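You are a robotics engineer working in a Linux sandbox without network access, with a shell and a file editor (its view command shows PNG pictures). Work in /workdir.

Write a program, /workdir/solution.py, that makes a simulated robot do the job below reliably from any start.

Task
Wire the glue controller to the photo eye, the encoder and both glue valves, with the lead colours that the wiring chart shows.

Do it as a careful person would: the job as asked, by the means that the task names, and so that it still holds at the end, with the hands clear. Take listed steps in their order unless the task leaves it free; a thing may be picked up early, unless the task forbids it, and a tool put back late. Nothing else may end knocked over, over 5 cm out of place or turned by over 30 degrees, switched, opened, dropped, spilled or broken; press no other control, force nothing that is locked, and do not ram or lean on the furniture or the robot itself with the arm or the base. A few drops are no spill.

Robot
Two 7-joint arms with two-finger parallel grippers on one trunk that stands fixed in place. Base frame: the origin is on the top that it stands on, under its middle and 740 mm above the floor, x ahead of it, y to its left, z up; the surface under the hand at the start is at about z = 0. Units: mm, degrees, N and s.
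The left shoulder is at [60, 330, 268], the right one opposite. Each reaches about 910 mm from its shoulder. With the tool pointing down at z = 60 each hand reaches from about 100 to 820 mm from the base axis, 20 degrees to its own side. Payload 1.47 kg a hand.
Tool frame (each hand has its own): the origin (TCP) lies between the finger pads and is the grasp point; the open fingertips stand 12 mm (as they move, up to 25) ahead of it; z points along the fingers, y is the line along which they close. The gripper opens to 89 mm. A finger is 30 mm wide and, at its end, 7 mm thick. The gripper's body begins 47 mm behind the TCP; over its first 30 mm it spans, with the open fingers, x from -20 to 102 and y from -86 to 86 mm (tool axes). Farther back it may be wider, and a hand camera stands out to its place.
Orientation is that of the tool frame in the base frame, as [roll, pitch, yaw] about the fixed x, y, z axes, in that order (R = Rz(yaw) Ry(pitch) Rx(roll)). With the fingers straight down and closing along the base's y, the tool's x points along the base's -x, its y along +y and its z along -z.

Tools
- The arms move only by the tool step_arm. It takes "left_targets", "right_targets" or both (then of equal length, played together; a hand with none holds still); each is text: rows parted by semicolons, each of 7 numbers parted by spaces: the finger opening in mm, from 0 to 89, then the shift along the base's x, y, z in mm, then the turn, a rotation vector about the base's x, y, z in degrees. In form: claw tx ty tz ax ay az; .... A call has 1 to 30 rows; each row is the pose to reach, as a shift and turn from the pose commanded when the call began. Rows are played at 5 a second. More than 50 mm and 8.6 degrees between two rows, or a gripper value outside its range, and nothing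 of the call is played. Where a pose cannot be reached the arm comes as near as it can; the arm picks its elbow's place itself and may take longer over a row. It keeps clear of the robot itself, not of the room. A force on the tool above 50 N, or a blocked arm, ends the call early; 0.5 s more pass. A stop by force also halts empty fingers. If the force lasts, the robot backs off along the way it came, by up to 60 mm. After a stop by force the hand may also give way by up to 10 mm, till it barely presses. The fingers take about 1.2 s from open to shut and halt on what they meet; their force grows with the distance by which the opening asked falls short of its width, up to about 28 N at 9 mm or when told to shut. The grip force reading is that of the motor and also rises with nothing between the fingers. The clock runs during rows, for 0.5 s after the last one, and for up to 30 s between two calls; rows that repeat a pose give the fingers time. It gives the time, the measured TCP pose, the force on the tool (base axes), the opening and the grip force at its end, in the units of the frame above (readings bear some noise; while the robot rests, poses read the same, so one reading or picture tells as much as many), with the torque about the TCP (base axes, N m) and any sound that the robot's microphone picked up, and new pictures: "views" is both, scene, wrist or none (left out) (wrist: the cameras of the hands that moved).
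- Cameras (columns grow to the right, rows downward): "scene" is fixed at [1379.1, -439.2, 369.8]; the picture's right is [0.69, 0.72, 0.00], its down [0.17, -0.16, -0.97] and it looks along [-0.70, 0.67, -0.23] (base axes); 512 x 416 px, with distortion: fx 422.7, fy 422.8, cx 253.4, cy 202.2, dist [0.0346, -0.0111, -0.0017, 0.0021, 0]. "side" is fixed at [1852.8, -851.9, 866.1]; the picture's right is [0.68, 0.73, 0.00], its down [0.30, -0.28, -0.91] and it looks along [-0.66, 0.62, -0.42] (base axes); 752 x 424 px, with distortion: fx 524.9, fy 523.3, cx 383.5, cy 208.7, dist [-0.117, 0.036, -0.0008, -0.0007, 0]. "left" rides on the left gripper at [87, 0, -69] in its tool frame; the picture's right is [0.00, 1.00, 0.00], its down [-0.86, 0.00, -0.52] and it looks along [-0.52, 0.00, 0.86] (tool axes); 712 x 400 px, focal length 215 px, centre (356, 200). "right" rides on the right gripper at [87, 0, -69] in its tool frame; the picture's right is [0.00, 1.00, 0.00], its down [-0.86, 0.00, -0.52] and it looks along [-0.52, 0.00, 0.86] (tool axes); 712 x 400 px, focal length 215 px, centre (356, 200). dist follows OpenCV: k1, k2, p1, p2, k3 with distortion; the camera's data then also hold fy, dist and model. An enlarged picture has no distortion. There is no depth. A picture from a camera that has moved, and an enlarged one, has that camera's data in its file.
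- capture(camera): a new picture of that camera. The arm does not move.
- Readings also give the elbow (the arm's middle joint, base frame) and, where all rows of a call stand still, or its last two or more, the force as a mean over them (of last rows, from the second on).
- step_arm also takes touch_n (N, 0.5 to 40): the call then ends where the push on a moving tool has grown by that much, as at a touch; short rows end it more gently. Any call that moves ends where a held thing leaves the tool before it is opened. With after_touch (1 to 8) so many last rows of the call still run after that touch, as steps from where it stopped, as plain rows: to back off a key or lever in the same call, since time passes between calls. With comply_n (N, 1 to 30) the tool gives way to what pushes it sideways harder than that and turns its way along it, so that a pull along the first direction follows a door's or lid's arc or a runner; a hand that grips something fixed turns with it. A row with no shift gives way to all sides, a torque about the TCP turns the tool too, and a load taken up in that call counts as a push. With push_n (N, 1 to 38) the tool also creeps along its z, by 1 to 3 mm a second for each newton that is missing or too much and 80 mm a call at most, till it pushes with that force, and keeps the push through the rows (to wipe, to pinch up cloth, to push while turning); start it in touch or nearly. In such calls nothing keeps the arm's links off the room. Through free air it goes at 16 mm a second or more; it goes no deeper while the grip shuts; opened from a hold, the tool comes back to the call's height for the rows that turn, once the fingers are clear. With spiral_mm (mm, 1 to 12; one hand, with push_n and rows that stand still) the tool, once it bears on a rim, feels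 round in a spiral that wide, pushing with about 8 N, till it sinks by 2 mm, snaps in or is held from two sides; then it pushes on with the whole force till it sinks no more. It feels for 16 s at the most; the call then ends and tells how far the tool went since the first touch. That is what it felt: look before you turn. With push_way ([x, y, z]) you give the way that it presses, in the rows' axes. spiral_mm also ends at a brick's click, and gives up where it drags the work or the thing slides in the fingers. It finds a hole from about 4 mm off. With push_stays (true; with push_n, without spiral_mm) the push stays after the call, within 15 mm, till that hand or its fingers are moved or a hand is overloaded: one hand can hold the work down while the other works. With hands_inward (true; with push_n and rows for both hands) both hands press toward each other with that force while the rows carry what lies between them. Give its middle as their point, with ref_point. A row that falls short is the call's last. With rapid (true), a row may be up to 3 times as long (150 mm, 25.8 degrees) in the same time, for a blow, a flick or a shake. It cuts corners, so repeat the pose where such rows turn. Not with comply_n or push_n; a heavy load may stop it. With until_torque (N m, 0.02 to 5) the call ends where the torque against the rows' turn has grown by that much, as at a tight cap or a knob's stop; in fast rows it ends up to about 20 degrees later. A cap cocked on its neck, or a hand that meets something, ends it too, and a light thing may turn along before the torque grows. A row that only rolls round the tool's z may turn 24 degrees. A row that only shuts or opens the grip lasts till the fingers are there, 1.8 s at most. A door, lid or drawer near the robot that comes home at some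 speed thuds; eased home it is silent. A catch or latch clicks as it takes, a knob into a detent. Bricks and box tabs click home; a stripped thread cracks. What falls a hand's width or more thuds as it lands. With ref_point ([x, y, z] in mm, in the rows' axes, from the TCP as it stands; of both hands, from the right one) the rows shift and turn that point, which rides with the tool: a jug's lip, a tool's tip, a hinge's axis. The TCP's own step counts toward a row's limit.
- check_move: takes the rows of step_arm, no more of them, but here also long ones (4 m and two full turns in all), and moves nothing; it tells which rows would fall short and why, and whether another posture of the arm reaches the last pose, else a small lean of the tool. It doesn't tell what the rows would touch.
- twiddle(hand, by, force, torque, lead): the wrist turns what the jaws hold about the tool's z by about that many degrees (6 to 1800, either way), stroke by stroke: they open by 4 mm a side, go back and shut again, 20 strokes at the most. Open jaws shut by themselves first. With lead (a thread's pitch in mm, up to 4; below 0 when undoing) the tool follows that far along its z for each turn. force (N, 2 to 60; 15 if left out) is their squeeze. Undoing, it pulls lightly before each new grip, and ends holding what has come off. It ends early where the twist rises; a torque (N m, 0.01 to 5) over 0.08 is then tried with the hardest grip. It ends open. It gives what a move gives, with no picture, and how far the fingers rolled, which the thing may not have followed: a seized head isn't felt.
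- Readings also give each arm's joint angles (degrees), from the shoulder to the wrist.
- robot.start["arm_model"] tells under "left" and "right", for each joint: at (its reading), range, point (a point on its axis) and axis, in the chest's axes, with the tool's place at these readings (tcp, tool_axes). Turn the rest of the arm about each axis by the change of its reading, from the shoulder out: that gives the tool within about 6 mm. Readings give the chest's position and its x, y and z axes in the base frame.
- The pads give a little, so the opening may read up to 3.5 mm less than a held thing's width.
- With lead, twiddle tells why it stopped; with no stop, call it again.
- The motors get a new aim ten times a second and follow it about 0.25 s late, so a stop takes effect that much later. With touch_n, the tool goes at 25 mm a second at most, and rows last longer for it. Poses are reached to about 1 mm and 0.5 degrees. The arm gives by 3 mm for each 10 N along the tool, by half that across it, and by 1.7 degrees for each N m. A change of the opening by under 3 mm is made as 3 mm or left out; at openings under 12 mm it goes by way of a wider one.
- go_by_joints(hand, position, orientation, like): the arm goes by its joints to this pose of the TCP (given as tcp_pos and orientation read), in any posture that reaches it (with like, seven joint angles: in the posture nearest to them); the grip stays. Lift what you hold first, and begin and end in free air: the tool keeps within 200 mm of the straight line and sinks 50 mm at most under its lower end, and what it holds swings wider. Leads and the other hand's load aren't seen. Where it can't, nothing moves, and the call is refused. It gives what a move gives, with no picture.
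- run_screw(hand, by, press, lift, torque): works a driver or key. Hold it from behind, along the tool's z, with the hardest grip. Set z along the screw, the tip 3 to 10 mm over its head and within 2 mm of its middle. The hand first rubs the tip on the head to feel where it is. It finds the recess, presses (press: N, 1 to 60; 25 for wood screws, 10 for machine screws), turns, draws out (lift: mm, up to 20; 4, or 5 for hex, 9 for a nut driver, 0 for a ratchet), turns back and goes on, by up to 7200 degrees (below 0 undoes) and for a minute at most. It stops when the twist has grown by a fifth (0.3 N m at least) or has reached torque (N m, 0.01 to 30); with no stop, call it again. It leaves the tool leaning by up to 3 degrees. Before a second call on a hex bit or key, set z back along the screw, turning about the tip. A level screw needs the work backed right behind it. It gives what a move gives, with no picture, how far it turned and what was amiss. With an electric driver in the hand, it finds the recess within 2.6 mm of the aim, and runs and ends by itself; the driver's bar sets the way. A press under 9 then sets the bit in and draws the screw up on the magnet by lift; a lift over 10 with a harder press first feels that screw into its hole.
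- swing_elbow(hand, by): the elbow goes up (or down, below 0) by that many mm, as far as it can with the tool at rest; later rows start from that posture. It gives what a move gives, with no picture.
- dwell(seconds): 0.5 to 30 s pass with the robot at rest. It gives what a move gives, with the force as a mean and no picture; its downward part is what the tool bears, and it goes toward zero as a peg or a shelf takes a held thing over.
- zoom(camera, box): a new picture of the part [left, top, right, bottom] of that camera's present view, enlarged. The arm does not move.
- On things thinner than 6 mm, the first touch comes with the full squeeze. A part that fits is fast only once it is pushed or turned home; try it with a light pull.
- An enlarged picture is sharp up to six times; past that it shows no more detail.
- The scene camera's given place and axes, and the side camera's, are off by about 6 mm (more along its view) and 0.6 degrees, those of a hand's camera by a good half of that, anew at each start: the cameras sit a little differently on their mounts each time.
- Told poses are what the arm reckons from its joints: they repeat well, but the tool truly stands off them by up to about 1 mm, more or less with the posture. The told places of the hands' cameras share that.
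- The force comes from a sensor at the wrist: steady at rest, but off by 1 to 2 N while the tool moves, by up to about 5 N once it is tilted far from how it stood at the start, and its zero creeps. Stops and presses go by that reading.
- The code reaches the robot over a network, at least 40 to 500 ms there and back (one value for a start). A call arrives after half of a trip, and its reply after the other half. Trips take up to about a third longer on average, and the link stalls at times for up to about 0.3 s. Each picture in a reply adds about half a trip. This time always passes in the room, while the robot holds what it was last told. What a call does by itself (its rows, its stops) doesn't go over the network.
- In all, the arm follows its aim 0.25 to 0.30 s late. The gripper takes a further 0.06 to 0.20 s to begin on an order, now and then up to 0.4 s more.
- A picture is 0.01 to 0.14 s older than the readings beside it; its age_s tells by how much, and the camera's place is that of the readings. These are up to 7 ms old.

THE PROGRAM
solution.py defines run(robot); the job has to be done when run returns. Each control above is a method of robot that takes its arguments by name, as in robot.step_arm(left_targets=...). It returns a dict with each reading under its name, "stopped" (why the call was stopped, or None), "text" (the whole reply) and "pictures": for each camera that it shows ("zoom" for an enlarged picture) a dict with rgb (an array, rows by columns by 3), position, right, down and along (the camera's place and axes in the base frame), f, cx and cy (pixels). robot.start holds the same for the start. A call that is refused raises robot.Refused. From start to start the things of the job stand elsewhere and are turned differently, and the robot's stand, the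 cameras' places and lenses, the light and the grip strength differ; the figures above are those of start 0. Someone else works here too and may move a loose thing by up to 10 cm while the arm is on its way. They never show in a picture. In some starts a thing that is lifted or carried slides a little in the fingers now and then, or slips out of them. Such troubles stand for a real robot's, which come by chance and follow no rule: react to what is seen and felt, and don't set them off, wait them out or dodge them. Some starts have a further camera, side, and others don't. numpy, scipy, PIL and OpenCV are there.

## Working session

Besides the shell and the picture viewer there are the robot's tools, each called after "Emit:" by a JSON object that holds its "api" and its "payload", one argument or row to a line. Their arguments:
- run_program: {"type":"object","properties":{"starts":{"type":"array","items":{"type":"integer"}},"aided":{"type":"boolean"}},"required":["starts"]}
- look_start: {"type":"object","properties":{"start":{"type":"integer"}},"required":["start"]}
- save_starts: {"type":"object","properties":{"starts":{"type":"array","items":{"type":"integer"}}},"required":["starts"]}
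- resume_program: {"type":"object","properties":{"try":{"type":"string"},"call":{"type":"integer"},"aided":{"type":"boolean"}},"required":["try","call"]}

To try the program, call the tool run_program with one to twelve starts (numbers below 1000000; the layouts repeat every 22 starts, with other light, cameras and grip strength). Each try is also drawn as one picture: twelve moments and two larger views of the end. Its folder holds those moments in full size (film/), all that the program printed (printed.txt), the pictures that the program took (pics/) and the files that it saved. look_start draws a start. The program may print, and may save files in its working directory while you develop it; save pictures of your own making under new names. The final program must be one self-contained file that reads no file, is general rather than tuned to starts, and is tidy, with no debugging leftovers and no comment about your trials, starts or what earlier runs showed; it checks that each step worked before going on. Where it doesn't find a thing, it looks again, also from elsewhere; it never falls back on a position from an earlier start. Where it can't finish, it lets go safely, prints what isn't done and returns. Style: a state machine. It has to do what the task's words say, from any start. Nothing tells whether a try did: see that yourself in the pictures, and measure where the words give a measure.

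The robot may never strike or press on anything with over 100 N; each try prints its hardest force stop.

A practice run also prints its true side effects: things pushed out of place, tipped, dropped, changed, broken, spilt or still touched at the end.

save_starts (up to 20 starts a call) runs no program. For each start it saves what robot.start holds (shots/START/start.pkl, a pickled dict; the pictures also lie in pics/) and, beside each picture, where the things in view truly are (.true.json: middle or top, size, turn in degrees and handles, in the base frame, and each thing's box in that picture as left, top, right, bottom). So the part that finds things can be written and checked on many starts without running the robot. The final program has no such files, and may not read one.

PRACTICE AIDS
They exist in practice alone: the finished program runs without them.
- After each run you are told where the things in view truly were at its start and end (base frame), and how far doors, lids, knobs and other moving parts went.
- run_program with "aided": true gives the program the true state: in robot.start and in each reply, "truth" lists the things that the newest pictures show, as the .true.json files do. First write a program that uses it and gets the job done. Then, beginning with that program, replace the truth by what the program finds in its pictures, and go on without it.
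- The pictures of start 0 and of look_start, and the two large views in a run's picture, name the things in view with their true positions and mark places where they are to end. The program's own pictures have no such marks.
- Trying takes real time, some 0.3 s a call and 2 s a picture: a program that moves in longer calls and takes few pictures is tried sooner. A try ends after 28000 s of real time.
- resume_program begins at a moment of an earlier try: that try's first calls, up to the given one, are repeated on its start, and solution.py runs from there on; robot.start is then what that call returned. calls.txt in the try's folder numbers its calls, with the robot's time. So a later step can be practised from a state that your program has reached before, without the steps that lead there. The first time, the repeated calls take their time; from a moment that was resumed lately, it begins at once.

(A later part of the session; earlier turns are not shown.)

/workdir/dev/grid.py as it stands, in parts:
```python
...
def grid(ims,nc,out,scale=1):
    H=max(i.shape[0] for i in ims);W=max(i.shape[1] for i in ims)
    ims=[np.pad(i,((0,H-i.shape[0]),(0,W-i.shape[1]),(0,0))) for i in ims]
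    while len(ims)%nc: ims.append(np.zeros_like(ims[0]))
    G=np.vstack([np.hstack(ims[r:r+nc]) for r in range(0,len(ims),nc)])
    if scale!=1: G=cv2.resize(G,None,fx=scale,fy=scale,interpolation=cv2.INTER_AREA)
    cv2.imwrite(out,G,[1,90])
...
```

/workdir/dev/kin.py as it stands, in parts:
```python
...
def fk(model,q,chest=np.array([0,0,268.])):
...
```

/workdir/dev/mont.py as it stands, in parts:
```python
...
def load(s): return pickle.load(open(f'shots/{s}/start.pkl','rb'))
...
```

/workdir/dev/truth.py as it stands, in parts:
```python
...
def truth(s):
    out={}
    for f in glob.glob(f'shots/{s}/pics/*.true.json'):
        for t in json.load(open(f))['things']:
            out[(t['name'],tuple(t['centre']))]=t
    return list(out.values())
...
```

```bash
cd /workdir; ls; ls dev runs | head -80; cat dev/base.py; cat solution.py | tail -60
```

```text
dev
pics
runs
shots
solution.py
start0
view
dev:
base.py
geo.py
grid.py
kin.py
mont.py
show.py
truth.py

runs:
003_start0
004_start0
005_start0
006_start0
007_start0
008_start0
009_start0
010_start1
010_start16
010_start3
010_start4
011_start0
011_start1
011_start10
011_start11
011_start12
011_start2
011_start3
011_start4
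011_start5
011_start6
011_start7
011_start9
import numpy as np, cv2, pickle, time
from scipy.spatial.transform import Rotation as Rot

def pose_of(r, h):
    return np.array(r[h+'_tcp_pos'], float), Rot.from_euler('xyz', r[h+'_orientation'], degrees=True).as_matrix()

def down(az, lean=0.0, lean_az=0.0):
    """tool x at azimuth az, tool z leaning by lean toward lean_az"""
    a = np.radians(az)
    x = np.array([np.cos(a), np.sin(a), 0]); z = np.array([0, 0, -1.0])
    R = np.column_stack([x, np.cross(z, x), z])
    b = np.radians(lean_az)
    ax = np.cross(z, [np.cos(b), np.sin(b), 0])
    return Rot.from_rotvec(ax*np.radians(lean)).as_matrix() @ R

class Rig:
    def __init__(s, robot):
        s.robot = robot; s.r = robot.start; s.log = []
        s.grip = {h: min(89, robot.start[h+'_grip_width']) for h in ('left', 'right')}
        s.cmd = {h: pose_of(s.r, h) for h in ('left', 'right')}
    def pose(s, h): return s.cmd[h]
    def meas(s, h): return pose_of(s.r, h)
    def rows(s, h, way, grip=None, step=45, turn=8):
        p0, R0 = s.pose(h); out = []; p, R = p0, R0
        if grip is not None: s.grip[h] = grip
        for q, Q in way:
            q = np.array(q, float)
            rv = Rot.from_matrix(Q @ R.T).as_rotvec()
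            n = max(1, int(np.ceil(max(np.linalg.norm(q-p)/step, np.degrees(np.linalg.norm(rv))/turn))))
            for i in range(1, n+1):
                out.append((p+(q-p)*i/n, Rot.from_rotvec(rv*i/n).as_matrix() @ R))
            p, R = q, Q
        return out
    def text(s, h, rows):
        p0, R0 = s.pose(h)
        return '; '.join('%.1f %.2f %.2f %.2f %.3f %.3f %.3f' % (s.grip[h], *(p-p0), *Rot.from_matrix(R @ R0.T).as_rotvec(degrees=True)) for p, R in rows)
    def go(s, h, way, grip=None, step=45, turn=8, hold=0, **kw):
        rows = s.rows(h, way, grip, step, turn)
        rows += [rows[-1]]*hold
        for i in range(0, len(rows), 20):
            s.r = s.robot.step_arm(**{h+'_targets': s.text(h, rows[i:i+20])}, **kw)
            s.cmd[h] = rows[i:i+20][-1]
            if s.r['stopped'] or 'push_n' in kw:
                s.cmd[h] = s.meas(h)
                print('STOP', s.r['stopped']); break
        p, R = s.meas(h)
        print(h, 'at', p, 'err', (p-rows[-1][0]).round(1), 'elbow', s.r[h+'_elbow'], 'q', s.r[h+'_joint angles'], 'F', s.r[h+'_ft_force'], 'w', s.r[h+'_grip_width'])
        return s.r
    def snap(s, cam, tag, box=None):
        r = s.robot.capture(camera=cam) if box is None else s.robot.zoom(camera=cam, box=[float(b) for b in box])
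        pic = r['pictures'][cam if box is None else 'zoom']
        s.log.append(dict(tag=tag, cam=cam, box=box, pic=pic, state={k: v for k, v in s.r.items() if k not in ('pictures',)}, truth=r.get('truth')))
        return pic
    def save(s):
        pickle.dump(s.log, open('log.pkl', 'wb'))

def look_at(eye, target, up=(0, 0, 1)):
    """tool pose that puts the hand camera at eye, looking at target"""
    a = np.array(target, float)-eye; a /= np.linalg.norm(a)
    r = np.cross(a, up); r /= np.linalg.norm(r); d = np.cross(a, r)
    C = np.column_stack([[0, 1, 0], [-0.856, 0, -0.517], [-0.517, 0, 0.856]])
    R = Rot.from_matrix(np.column_stack([r, d, a]) @ C.T).as_matrix()
    return np.array(eye)-R @ [87, 0, -69], R
def plugs(r, name):
    T = r.get('truth')
    return [(t['centre'], t['tilt'], t['yaw']) for t in (T['things'] if isinstance(T, dict) else T) if name in t['name']]

def both(g, ways, grip=None, **kw):
    rows = {h: g.rows(h, w, grip) for h, w in ways.items()}
    n = max(len(r) for r in rows.values())
    for h in rows:
        rows[h] += [rows[h][-1]]*(n-len(rows[h]))
    for i in range(0, n, 30):
        g.r = g.robot.step_arm(**{h+'_targets': g.text(h, rows[h][i:i+30]) for h in rows}, **kw)
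        for h in rows: g.cmd[h] = rows[h][i:i+30][-1]
        if g.r['stopped']: print('STOP', g.r['stopped'])
    print(g.r['t'], [(g.meas(h)[0]-g.cmd[h][0]).round(1) for h in rows], g.r['left_joint angles'], g.r['right_joint angles'])
            s.r = s.robot.step_arm(**{h+'_targets': s.text(h, rows[i:i+20])}, **kw)
            s.cmd[h] = rows[i:i+20][-1]
            if s.r['stopped'] or 'push_n' in kw:
                s.cmd[h] = s.meas(h)
                print('STOP', s.r['stopped']); break
        p, R = s.meas(h)
        print(h, 'at', p, 'err', (p-rows[-1][0]).round(1), 'elbow', s.r[h+'_elbow'], 'q', s.r[h+'_joint angles'], 'F', s.r[h+'_ft_force'], 'w', s.r[h+'_grip_width'])
        return s.r
    def snap(s, cam, tag, box=None):
        r = s.robot.capture(camera=cam) if box is None else s.robot.zoom(camera=cam, box=[float(b) for b in box])
        pic = r['pictures'][cam if box is None else 'zoom']
        s.log.append(dict(tag=tag, cam=cam, box=box, pic=pic, state={k: v for k, v in s.r.items() if k not in ('pictures',)}, truth=r.get('truth')))
        return pic
    def save(s):
        pickle.dump(s.log, open('log.pkl', 'wb'))

def look_at(eye, target, up=(0, 0, 1)):
    """tool pose that puts the hand camera at eye, looking at target"""
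    a = np.array(target, float)-eye; a /= np.linalg.norm(a)
    r = np.cross(a, up); r /= np.linalg.norm(r); d = np.cross(a, r)
    C = np.column_stack([[0, 1, 0], [-0.856, 0, -0.517], [-0.517, 0, 0.856]])
    R = Rot.from_matrix(np.column_stack([r, d, a]) @ C.T).as_matrix()
    return np.array(eye)-R @ [87, 0, -69], R
def plugs(r, name):
    T = r.get('truth')
    return [(t['centre'], t['tilt'], t['yaw']) for t in (T['things'] if isinstance(T, dict) else T) if name in t['name']]

def both(g, ways, grip=None, **kw):
    rows = {h: g.rows(h, w, grip) for h, w in ways.items()}
    n = max(len(r) for r in rows.values())
    for h in rows:
        rows[h] += [rows[h][-1]]*(n-len(rows[h]))
    for i in range(0, n, 30):
        g.r = g.robot.step_arm(**{h+'_targets': g.text(h, rows[h][i:i+30]) for h in rows}, **kw)
        for h in rows: g.cmd[h] = rows[h][i:i+30][-1]
        if g.r['stopped']: print('STOP', g.r['stopped'])
    print(g.r['t'], [(g.meas(h)[0]-g.cmd[h][0]).round(1) for h in rows], g.r['left_joint angles'], g.r['right_joint angles'])

def run(robot):
    g = Rig(robot)
    t0 = time.time()
    H = ('left', 'right')
    up = {h: (np.r_[g.pose(h)[0][:2], max(380, g.pose(h)[0][2])], g.pose(h)[1]) for h in H}
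    both(g, {'left': [up['left'], ((400, 290, 450), down(180, 20, 180))], 'right': [up['right'], ((400, -130, 450), down(180, 20, 180))]})
    for h in H: g.snap(h, 'chart')
    for h, y, like in (('left', 430, [-12, 0, 0, 90, 0, 90, -12]), ('right', -170, [20, 0, 0, 90, 0, 90, 20])):
        g.r = robot.go_by_joints(hand=h, position=[500, y, 420], orientation=[180, 0, 0], like=like)
        g.cmd[h] = (np.array([500., y, 420]), down(0))
        print(g.r['t'], g.r[h+'_joint angles'], g.r[h+'_tcp_pos'], g.r['stopped'])
    both(g, {'left': [((660, 400, 230), down(0, 20, 0))], 'right': [((660, -100, 230), down(0, 20, 0))]}, grip=16)
    for h in H: g.snap(h, 'top')
    both(g, {'left': [((655, 370, 165), down(0, 10, 180))], 'right': [((655, -90, 165), down(0, 10, 180))]})
    for h in H: g.snap(h, 'row')
    for h in H: g.snap(h, 'rowz', [116, 90, 596, 360])
    both(g, {'left': [((640, 400, 165), down(45, 10, 225))], 'right': [((640, -130, 165), down(-45, 10, 135))]})
    for h in H: g.snap(h, 'rowa', [116, 70, 596, 340])
    both(g, {'left': [((640, 420, 165), down(-45, 10, 135))], 'right': [((640, -140, 165), down(45, 10, 225))]})
    for h in H: g.snap(h, 'rowb', [116, 70, 596, 340])
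    print('real', time.time()-t0)
    g.save()
```

```bash
cd /workdir; cat dev/geo.py dev/kin.py dev/grid.py dev/show.py dev/truth.py
```

```text
import json,numpy as np,cv2
def cam(f):
    c=json.load(open(f))
    return c
def ray(c,u,v):
    x,y=(u-c['cx'])/c['f'],(v-c['cy'])/c.get('fy',c['f'])
    if 'dist' in c and np.any(c['dist']):
        x,y=cv2.undistortPoints(np.array([[[x,y]]],float),np.eye(3),np.array(c['dist'],float))[0,0]
    d=np.array(c['right'])*x+np.array(c['down'])*y+np.array(c['along'])
    return np.array(c['position']),d/np.linalg.norm(d)
def onz(c,u,v,z=0):
    o,d=ray(c,u,v); return o+d*(z-o[2])/d[2]
def onx(c,u,v,x):
    o,d=ray(c,u,v); return o+d*(x-o[0])/d[0]
def tri(rays):
    A=np.zeros((3,3));b=np.zeros(3)
    for o,d in rays:
        M=np.eye(3)-np.outer(d,d);A+=M;b+=M@o
    return np.linalg.solve(A,b)
def proj(c,P):
    P=np.atleast_2d(P)-np.array(c['position'])
    x=P@np.array(c['right']);y=P@np.array(c['down']);z=P@np.array(c['along'])
    x,y=x/z,y/z
    if 'dist' in c:
        k1,k2,p1,p2,k3=c['dist'];r=x*x+y*y;k=1+k1*r+k2*r*r+k3*r**3
        x,y=x*k+2*p1*x*y+p2*(r+2*x*x),y*k+p1*(r+2*y*y)+2*p2*x*y
    return np.c_[x*c['f']+c['cx'],y*c.get('fy',c['f'])+c['cy']]
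import numpy as np
from scipy.spatial.transform import Rotation as Rot
def fk(model,q,chest=np.array([0,0,268.])):
    R=np.eye(3);t=np.zeros(3);pts=[];axes=[]
    for i in range(7):
        p=np.array(model['point'][i]);a=np.array(model['axis'][i]);a=a/np.linalg.norm(a)
        pts.append(R@p+t+chest);axes.append(R@a)
        Ri=Rot.from_rotvec(a*np.radians(q[i]-model['at'][i])).as_matrix()
        t=R@(p-Ri@p)+t;R=R@Ri
    return np.array(pts),np.array(axes),R@np.array(model['tcp'])+t+chest,R@np.array(model['tool_axes']).T
import sys,cv2,numpy as np
def grid(ims,nc,out,scale=1):
    H=max(i.shape[0] for i in ims);W=max(i.shape[1] for i in ims)
    ims=[np.pad(i,((0,H-i.shape[0]),(0,W-i.shape[1]),(0,0))) for i in ims]
    while len(ims)%nc: ims.append(np.zeros_like(ims[0]))
    G=np.vstack([np.hstack(ims[r:r+nc]) for r in range(0,len(ims),nc)])
    if scale!=1: G=cv2.resize(G,None,fx=scale,fy=scale,interpolation=cv2.INTER_AREA)
    cv2.imwrite(out,G,[1,90])
if __name__=='__main__':
    grid([cv2.imread(f) for f in sys.argv[3:]],int(sys.argv[2]),sys.argv[1])
import sys,pickle,cv2,numpy as np
sys.path.insert(0,'dev')
from grid import grid
L=pickle.load(open(sys.argv[1]+'/log.pkl','rb'))
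idx=[int(a) for a in sys.argv[2:]] or range(len(L))
ims=[]
for i in idx:
    im=L[i]['pic']['rgb'][:,:,::-1].copy(); cv2.putText(im,f"{i} {L[i]['tag']}",(5,22),0,.7,(255,255,0),2); ims.append(im)
grid(ims,2,'view/a.jpg')
print(len(L))
import json,glob,os,numpy as np
def truth(s):
    out={}
    for f in glob.glob(f'shots/{s}/pics/*.true.json'):
        for t in json.load(open(f))['things']:
            out[(t['name'],tuple(t['centre']))]=t
    return list(out.values())
if __name__=='__main__':
    for s in sorted(int(s) for s in os.listdir('shots')):
        T=truth(s)
        line=f'{s}: '
        for t in sorted(T,key=lambda t:t['name']):
            if 'plug' in t['name']:
                lead=[l for l in T if l['name']==t['name'].replace('plug','lead')][0]
                c=np.array(t['centre']); cs=np.array(lead['corners']); e=cs[np.argmin(np.linalg.norm(cs-c,axis=1))]
                d=c-e
                line+=f"{t['name'][0]}({c[0]:.0f},{c[1]:.0f},{c[2]:.0f},{np.degrees(np.arctan2(d[1],d[0])):.0f}) "
            elif 'lead' not in t['name']: line+=f"[{t['name']} {t['centre'][:2]} {t['yaw']}] "
        print(line)
```

```bash
cd /workdir; python3 dev/show.py runs/011_start0 0 1 2 3 4 5 6 7; python3 dev/truth.py
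```

```text
12
0: b(757,86,7,96) b(813,92,7,95) g(672,175,7,-83) g(728,182,7,-83) r(750,273,7,-90) r(806,274,7,-90) [wiring chart [322.0, 21.0] 101.0] y(637,0,7,94) y(694,3,7,92) 
1: b(751,156,7,104) b(805,170,7,104) g(630,295,7,-120) g(678,266,7,-121) r(648,118,7,-60) r(696,146,7,-60) [wiring chart [288.0, 101.0] 90.0] y(667,32,7,104) y(722,45,7,103) 
2: b(741,88,7,99) b(795,97,7,101) g(629,302,7,-120) g(680,281,7,-104) r(763,299,7,-104) r(813,287,7,-94) [wiring chart [318.0, 52.0] 102.0] y(617,132,7,51) y(661,98,7,53) 
3: b(789,203,7,85) b(843,202,7,76) g(604,305,7,-76) g(659,320,7,-76) r(755,391,7,-59) r(803,418,7,-60) [wiring chart [312.0, -5.0] 91.0] y(636,143,7,116) y(682,175,7,118) 
4: b(791,76,7,83) b(847,68,7,81) g(639,292,7,-85) g(698,286,7,-79) r(768,330,7,-74) r(822,347,7,-63) [wiring chart [295.0, 126.0] 89.0] y(638,145,7,60) y(687,116,7,59) 
5: b(750,53,7,66) b(798,33,7,70) g(649,232,7,-68) g(701,252,7,-68) r(758,320,7,-86) r(814,323,7,-86) [wiring chart [316.0, 87.0] 99.0] y(612,-32,7,101) y(664,-14,7,103) 
6: b(778,47,7,107) b(833,65,7,106) g(604,192,7,-103) g(659,181,7,-103) r(773,301,7,-78) r(822,318,7,-68) [wiring chart [311.0, -11.0] 88.0] y(586,40,7,70) y(639,21,7,70) 
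7: b(781,43,7,72) b(834,26,7,72) g(635,249,7,-117) g(685,224,7,-116) r(639,119,7,-97) r(695,113,7,-97) [wiring chart [293.0, -25.0] 89.0] y(638,-17,7,63) y(688,-44,7,62) 
9: b(738,46,7,92) b(794,48,7,90) g(657,316,7,-112) g(705,286,7,-116) r(763,299,7,-79) r(818,316,7,-81) [wiring chart [314.0, 140.0] 101.0] y(634,102,7,70) y(687,84,7,72) 
10: b(737,5,7,86) b(792,-3,7,79) g(641,287,7,-64) g(692,312,7,-64) r(753,223,7,-97) r(808,216,7,-97) [wiring chart [336.0, -26.0] 105.0] y(613,14,7,103) y(666,18,7,96) 
11: b(744,44,7,110) b(796,64,7,112) g(628,281,7,-76) g(683,295,7,-76) r(731,244,7,-85) r(787,249,7,-85) [wiring chart [285.0, -12.0] 91.0] y(617,-15,7,54) y(663,-49,7,52) 
12: b(772,53,7,85) b(830,45,7,81) g(604,293,7,-72) g(657,312,7,-72) r(741,315,7,-70) r(793,335,7,-70) [wiring chart [297.0, 81.0] 93.0] y(674,63,7,95) y(716,77,7,81) 
13: b(791,91,7,94) b(846,95,7,94) g(640,252,7,-79) g(695,263,7,-79) r(754,207,7,-79) r(809,218,7,-79) [wiring chart [328.0, 28.0] 100.0] y(672,104,7,58) y(720,73,7,58) 
14: b(745,-27,7,77) b(802,-42,7,68) g(658,286,7,-77) g(717,294,7,-81) r(752,187,7,-66) r(804,207,7,-64) [wiring chart [313.0, -4.0] 99.0] y(619,13,7,97) y(675,12,7,95) 
15: b(762,5,7,102) b(816,17,7,103) g(575,316,7,-112) g(630,311,7,-108) r(719,139,7,-72) r(773,156,7,-72) [wiring chart [274.0, -26.0] 89.0] y(605,99,7,103) y(660,112,7,102) 
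16: b(775,115,7,70) b(828,97,7,70) g(649,312,7,-81) g(704,321,7,-81) r(771,270,7,-75) r(825,284,7,-76) [wiring chart [305.0, 78.0] 95.0] y(614,116,7,72) y(668,99,7,72) 
17: b(771,2,7,101) b(826,13,7,101) g(648,177,7,-76) g(702,192,7,-75) r(786,208,7,-62) r(835,233,7,-64) [wiring chart [313.0, 1.0] 89.0] y(637,-23,7,112) y(690,-3,7,110) 
18: b(778,128,7,77) b(832,114,7,77) g(613,146,7,-64) g(663,171,7,-64) r(750,294,7,-56) r(796,326,7,-55) [wiring chart [295.0, 129.0] 93.0] y(637,43,7,94) y(694,47,7,94) 
19: b(754,105,7,74) b(808,88,7,74) g(599,164,7,-81) g(655,173,7,-79) r(738,284,7,-110) r(791,265,7,-110) [wiring chart [312.0, 87.0] 98.0] y(639,-30,7,92) y(695,-29,7,92) 
20: b(783,-9,7,70) b(835,-28,7,72) g(673,116,7,-90) g(729,117,7,-90) r(764,342,7,-75) r(818,356,7,-76) [wiring chart [302.0, -20.0] 84.0] y(614,-18,7,55) y(660,-50,7,55) 
21: b(757,-16,7,67) b(808,-39,7,66) g(629,294,7,-68) g(681,315,7,-68) r(717,184,7,-101) r(772,174,7,-101) [wiring chart [300.0, 30.0] 97.0] y(602,57,7,88) y(658,55,7,88) 
30: b(742,139,7,105) b(795,154,7,106) g(652,301,7,-56) g(698,332,7,-56) r(753,300,7,-86) r(809,303,7,-86) [wiring chart [312.0, 52.0] 95.0] y(626,121,7,101) y(681,133,7,101) 
```

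View /workdir/view/a.jpg

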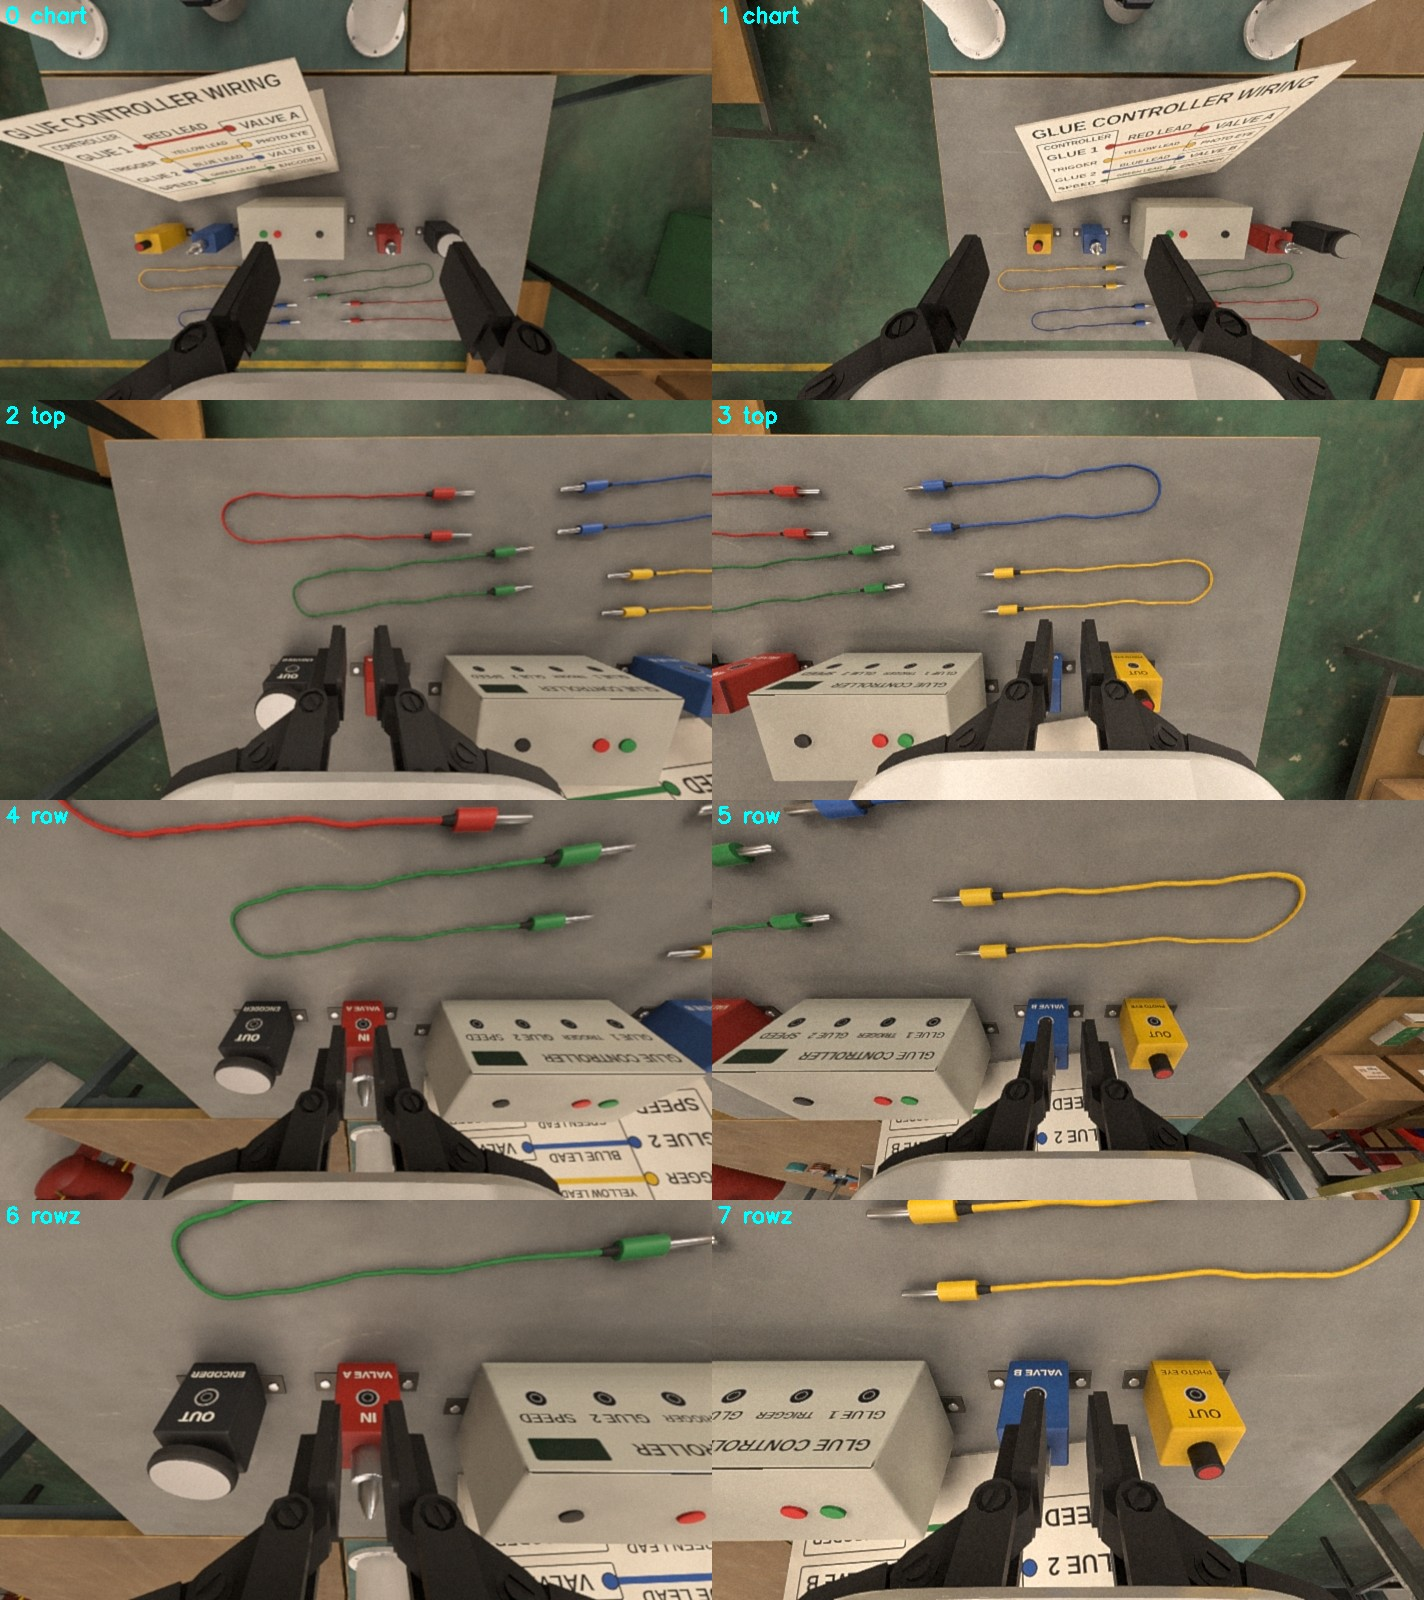

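View /workdir/start0/pics/000_side.png

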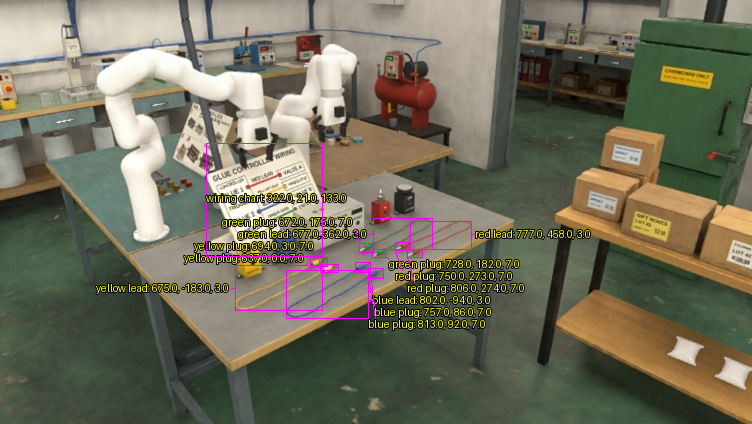

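```bash
cd /workdir; cat > dev/reach.py <<'E'
import numpy as np, pickle, sys
sys.path.insert(0,'dev')
from truth import truth
from kin import fk
from scipy.spatial.transform import Rotation as Rot
def unit(v): return v/np.linalg.norm(v,axis=-1,keepdims=True)
def arm(S,P,Z):
    """P,Z: (n,3). returns stretch, link sample points (n,k,3), radii"""
    P=np.atleast_2d(P).astype(float);Z=np.broadcast_to(Z,P.shape)
    F=P-247*Z
    a2=unit((F-S)*[1,1,0])+[0,0,-.3]
    l1,l2=297.7,351.2
    for _ in range(6):
        u=unit(a2-(a2*Z).sum(1,keepdims=True)*Z)
        W=F-76*u
        d=W-S; r=np.hypot(d[:,0],d[:,1]); D=np.linalg.norm(d,axis=1)
        e=d*[1,1,0]/r[:,None]
        el=np.arctan2(d[:,2],r)
        Dc=np.minimum(D,l1+l2-.01)
        t1=el+np.arccos(np.clip((l1*l1+Dc*Dc-l2*l2)/(2*l1*Dc),-1,1))
        t2=el-np.arccos(np.clip((l2*l2+Dc*Dc-l1*l1)/(2*l2*Dc),-1,1))
        dirn=lambda t: e*np.cos(t)[:,None]+np.outer(np.sin(t),[0,0,1])
        a1=dirn(t1+np.radians(10.2)); a2=dirn(t2-np.radians(12.75))
    E=S+l1*dirn(t1); side=np.cross(e,[0,0,1])
    pts=[S+a1*k for k in (90,120,150,180,210)]+[(S+a1*210+E)/2,E,E+side*55,E-side*55,(E+W-a2*250)/2]+[W-a2*k for k in (250,190,130,70,0)]
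    rad=[50]*5+[48,48,48,48,46]+[42]*4+[48]
    return D,np.stack(pts,1),np.array(rad),90-np.degrees(t1)-10.2,np.degrees(np.arccos((a2*Z).sum(1)))
def chart_dist(pts,c,yaw):
    w=np.array([np.cos(np.radians(yaw)),np.sin(np.radians(yaw)),0]);f=np.array([w[1],-w[0],0])
    top=np.array([c[0],c[1],265])-85*f; v=np.array([c[0],c[1],5])+96*f-top; L=np.linalg.norm(v);v/=L
    d=pts-top
    q=np.clip(d@w,-210,210)[...,None]*w+np.clip(d@v,0,L)[...,None]*v
    return np.linalg.norm(d-q,axis=-1)
def grasp_R(az,pitch,roll):
    a=np.radians(az); p=np.array([np.cos(a),np.sin(a),0])
    x=-p;z=np.array([0,0,-1.]);R=np.column_stack([x,np.cross(z,x),z])
    return R@Rot.from_euler('XY',[roll,-pitch],degrees=True).as_matrix()
def plugs(s):
    T=truth(s);out=[]
    for t in sorted(T,key=lambda t:(t['name'],t['centre'][0])):
        if 'plug' in t['name']:
            lead=[l for l in T if l['name']==t['name'].replace('plug','lead')][0]
            c=np.array(t['centre']); cs=np.array(lead['corners']); e=cs[np.argmin(np.linalg.norm(cs-c,axis=1))]
            d=c-e; out.append((t['name'][0],c,np.degrees(np.arctan2(d[1],d[0]))))
    ch=[t for t in T if 'chart' in t['name']][0]
    return out,ch
if __name__=='__main__':
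  SH={'L':np.array([60,330,268.]),'R':np.array([60,-330,268.])}
  for s in list(range(8))+list(range(9,22))+[30]:
    pl,ch=plugs(s);line=f'{s:2d} '
    for n,c,az in pl:
        res=''
        for h,S in SH.items():
            G=[(p,r) for p in range(-45,50,5) for r in range(-25,26,5)]
            Rs=np.array([grasp_R(az,p,r) for p,r in G]);Z=Rs[:,:,2]
            a=np.radians(az);P=c-17*np.array([np.cos(a),np.sin(a),0])-19*Z
            D,pts,rad,j2,j6=arm(S,P,Z)
            cl=(chart_dist(pts,ch['centre'],ch['yaw'])-rad).min(1)
            ok=(D<643)&(cl>12)
            G=np.array(G)
            good=ok&(G[:,0]>=0)&(G[:,0]<=15)&(abs(G[:,1])<=10)
            if good.any(): res+=h
            elif ok.any(): res+=h.lower()+str(abs(G[ok,1]).min())
        line+=f'{n}:{res or "--":7s}'
    print(line)
E
python3 dev/reach.py; python3 - <<'E'
import pickle,numpy as np,sys
sys.path.insert(0,'dev')
from kin import fk
from reach import *
for s in (0,1,5,13,20):
    st=pickle.load(open(f'shots/{s}/start.pkl','rb'))
    print(s,st['chest position'],st['chest axes'],[fk(st['arm_model'][h],st[h+'_joint angles'],np.array(st['chest position']))[0][1].round(1) for h in ('left','right')],{k:np.round(v['position']) for k,v in st['pictures'].items()})
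L=pickle.load(open('runs/011_start0/log.pkl','rb'))
for l in L[2:]:
    h=l['cam'];s=l['state'];R=Rot.from_euler('xyz',s[h+'_orientation'],degrees=True).as_matrix()
    D,pts,rad,j2,j6=arm(np.array([60,330 if h=='left' else -330,268.]),s[h+'_tcp_pos'],R[:,2])
    print(h,s[h+'_joint angles'],s[h+'_elbow'],pts[0,6].round(),j2.round(1),j6.round(1))
E
```

```text
 0 b:Lr20   b:l10    g:Lr15   g:L      r:L      r:L      y:LR     y:LR     
 1 b:L      b:l10    g:L      g:L      r:LR     r:Lr20   y:LR     y:LR     
 2 b:Lr15   b:l0     g:L      g:L      r:L      r:L      y:LR     y:LR     
 3 b:L      b:l20    g:L      g:L      r:L      r:L      y:LR     y:Lr20   
 4 b:l15r15 b:--     g:L      g:L      r:L      r:L      y:LR     y:LR     
 5 b:LR     b:l25r0  g:L      g:L      r:L      r:L      y:LR     y:LR     
 6 b:l0r20  b:l15    g:Lr0    g:Lr0    r:L      r:L      y:LR     y:LR     
 7 b:l15r0  b:r20    g:Lr10   g:L      r:LR     r:Lr0    y:LR     y:LR     
 9 b:LR     b:l20r20 g:L      g:L      r:L      r:l15    y:LR     y:LR     
10 b:LR     b:l20r5  g:L      g:L      r:L      r:L      y:LR     y:LR     
11 b:l0r15  b:l0     g:L      g:L      r:L      r:L      y:LR     y:LR     
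12 b:l15r5  b:r25    g:L      g:L      r:L      r:L      y:LR     y:LR     
13 b:l5     b:l25    g:L      g:L      r:L      r:L      y:LR     y:LR     
14 b:l10R   b:R      g:L      g:L      r:L      r:L      y:LR     y:LR     
15 b:l0r15  b:l15    g:L      g:L      r:L      r:L      y:LR     y:LR     
16 b:Lr0    b:l25    g:L      g:L      r:L      r:L      y:LR     y:LR     
17 b:l0r15  b:l20    g:Lr5    g:L      r:L      r:L      y:LR     y:LR     
18 b:Lr10   b:--     g:LR     g:Lr15   r:L      r:L      y:LR     y:LR     
19 b:Lr0    b:l20    g:LR     g:Lr10   r:L      r:L      y:LR     y:LR     
20 b:l20R   b:r10    g:Lr0    g:Lr10   r:L      r:L      y:LR     y:LR     
21 b:l15R   b:R      g:L      g:L      r:L      r:L      y:LR     y:LR     
30 b:Lr25   b:l0     g:L      g:L      r:L      r:L      y:LR     y:LR     
0 [-0.0, 0.0, 268.1] [[1.0, -0.0004, 0.0], [0.0004, 1.0, 0.0], [0.0, 0.0, 1.0]] [array([ 60. , 330. , 268.1]), array([  60. , -330. ,  268.1])] {'scene': array([1379., -439.,  370.]), 'right': array([301., -49., 370.]), 'left': array([278., 285., 379.]), 'side': array([1853., -852.,  866.])}
1 [-0.1, -0.0, 267.9] [[1.0, 0.0, 0.0], [0.0, 1.0, 0.0], [0.0, 0.0, 1.0]] [array([ 59.9, 330. , 267.9]), array([  59.9, -330. ,  267.9])] {'scene': array([1365.,  948.,  882.]), 'right': array([ 463., -330.,  426.]), 'left': array([244., 210., 428.]), 'side': array([1526., -796.,  630.])}
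5 [-0.1, 0.2, 268.0] [[1.0, 0.0, 0.0], [0.0, 1.0, 0.0], [0.0, 0.0, 1.0]] [array([ 59.9, 330.2, 268. ]), array([  59.9, -329.8,  268. ])] {'scene': array([1663., -884., 1222.]), 'right': array([ 463., -331.,  426.]), 'left': array([241., 215., 447.]), 'side': array([1235., -458.,  777.])}
13 [-0.1, -0.1, 268.1] [[1.0, -0.0004, 0.0], [0.0004, 1.0, 0.0], [0.0, 0.0, 1.0]] [array([ 59.9, 329.9, 268.1]), array([  59.9, -330.1,  268.1])] {'scene': array([1730., -808., 1099.]), 'right': array([232., -35., 458.]), 'left': array([311., 236., 391.]), 'side': array([1261., -380.,  700.])}
20 [-0.1, 0.1, 268.0] [[1.0, -0.0004, 0.0], [0.0004, 1.0, 0.0], [0.0, 0.0, 1.0]] [array([ 59.9, 330.1, 268. ]), array([  59.9, -329.9,  268. ])] {'scene': array([1358.,  559.,  843.]), 'right': array([ 318., -535.,  367.]), 'left': array([337., 342., 367.]), 'side': array([1811.,  954., 1292.])}
left [2.5, 12.7, -10.5, 107.8, 7.3, 39.9, -12.1] [175.0, 334.0, 543.0] [173. 344. 543.] [12.4] [39.7]
right [29.2, 20.6, -7.1, 96.2, -7.4, 45.1, 27.4] [196.2, -260.9, 524.0] [ 199. -270.  524.] [20.4] [45.4]
left [2.8, 36.6, -9.4, 75.0, 4.9, 78.6, -6.6] [277.1, 328.1, 471.9] [276. 344. 473.] [36.3] [78.5]
right [21.7, 48.9, -2.0, 54.0, 4.8, 86.4, 19.6] [298.0, -237.1, 421.0] [ 299. -240.  422.] [48.7] [86.3]
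left [2.8, 36.6, -9.4, 75.0, 4.9, 78.6, -6.6] [277.1, 328.1, 471.9] [276. 344. 473.] [36.3] [78.5]
right [21.7, 48.9, -2.0, 54.0, 4.8, 86.4, 19.6] [298.0, -237.1, 421.0] [ 299. -240.  422.] [48.7] [86.3]
left [2.7, 32.7, -15.9, 82.3, 14.4, 75.0, 28.9] [261.1, 335.0, 487.0] [256. 361. 490.] [31.7] [73.9]
right [21.7, 35.8, -8.4, 77.1, 14.3, 73.2, 54.9] [260.9, -258.0, 475.0] [ 264. -272.  476.] [35.3] [72.5]
left [-2.8, 31.0, -4.0, 84.2, -6.1, 71.4, -49.1] [255.8, 343.1, 491.8] [255. 350. 492.] [31.] [71.7]
right [17.2, 39.2, 3.7, 70.3, -6.4, 79.8, -23.1] [275.0, -260.0, 462.1] [ 273. -254.  462.] [39.1] [79.7]
```

```bash
cd /workdir; cat > dev/rect.py <<'E'
import sys,pickle,cv2,numpy as np
sys.path.insert(0,'dev')
from grid import grid
def rect(pic,x0,x1,y0,y1,z,s):
    X,Y=np.meshgrid(np.arange(x0,x1,s),np.arange(y0,y1,s),indexing='ij')
    P=np.stack([X,Y,np.full_like(X,z)],-1)-np.array(pic['position'])
    d=P@np.array(pic['along']);u=P@np.array(pic['right'])/d*pic['f']+pic['cx'];v=P@np.array(pic['down'])/d*pic['f']+pic['cy']
    return cv2.remap(pic['rgb'],u.astype('f4'),v.astype('f4'),cv2.INTER_LINEAR)
if __name__=='__main__':
    ims=[]
    for s in (0,1,2,3,4,5,6,7,9,10,11,12):
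        L=pickle.load(open(f'runs/011_start{s}/log.pkl','rb'))
        a=rect(L[3]['pic'],500,920,-470,150,7,1.6);b=rect(L[2]['pic'],500,920,150,780,7,1.6)
        im=np.hstack([a,b])[:,:,::-1].copy();cv2.putText(im,str(s),(5,22),0,.7,(255,255,0),2);ims.append(im)
    grid(ims,2,'view/a.jpg')
E
python3 dev/rect.py
```

```text
(no output)
```

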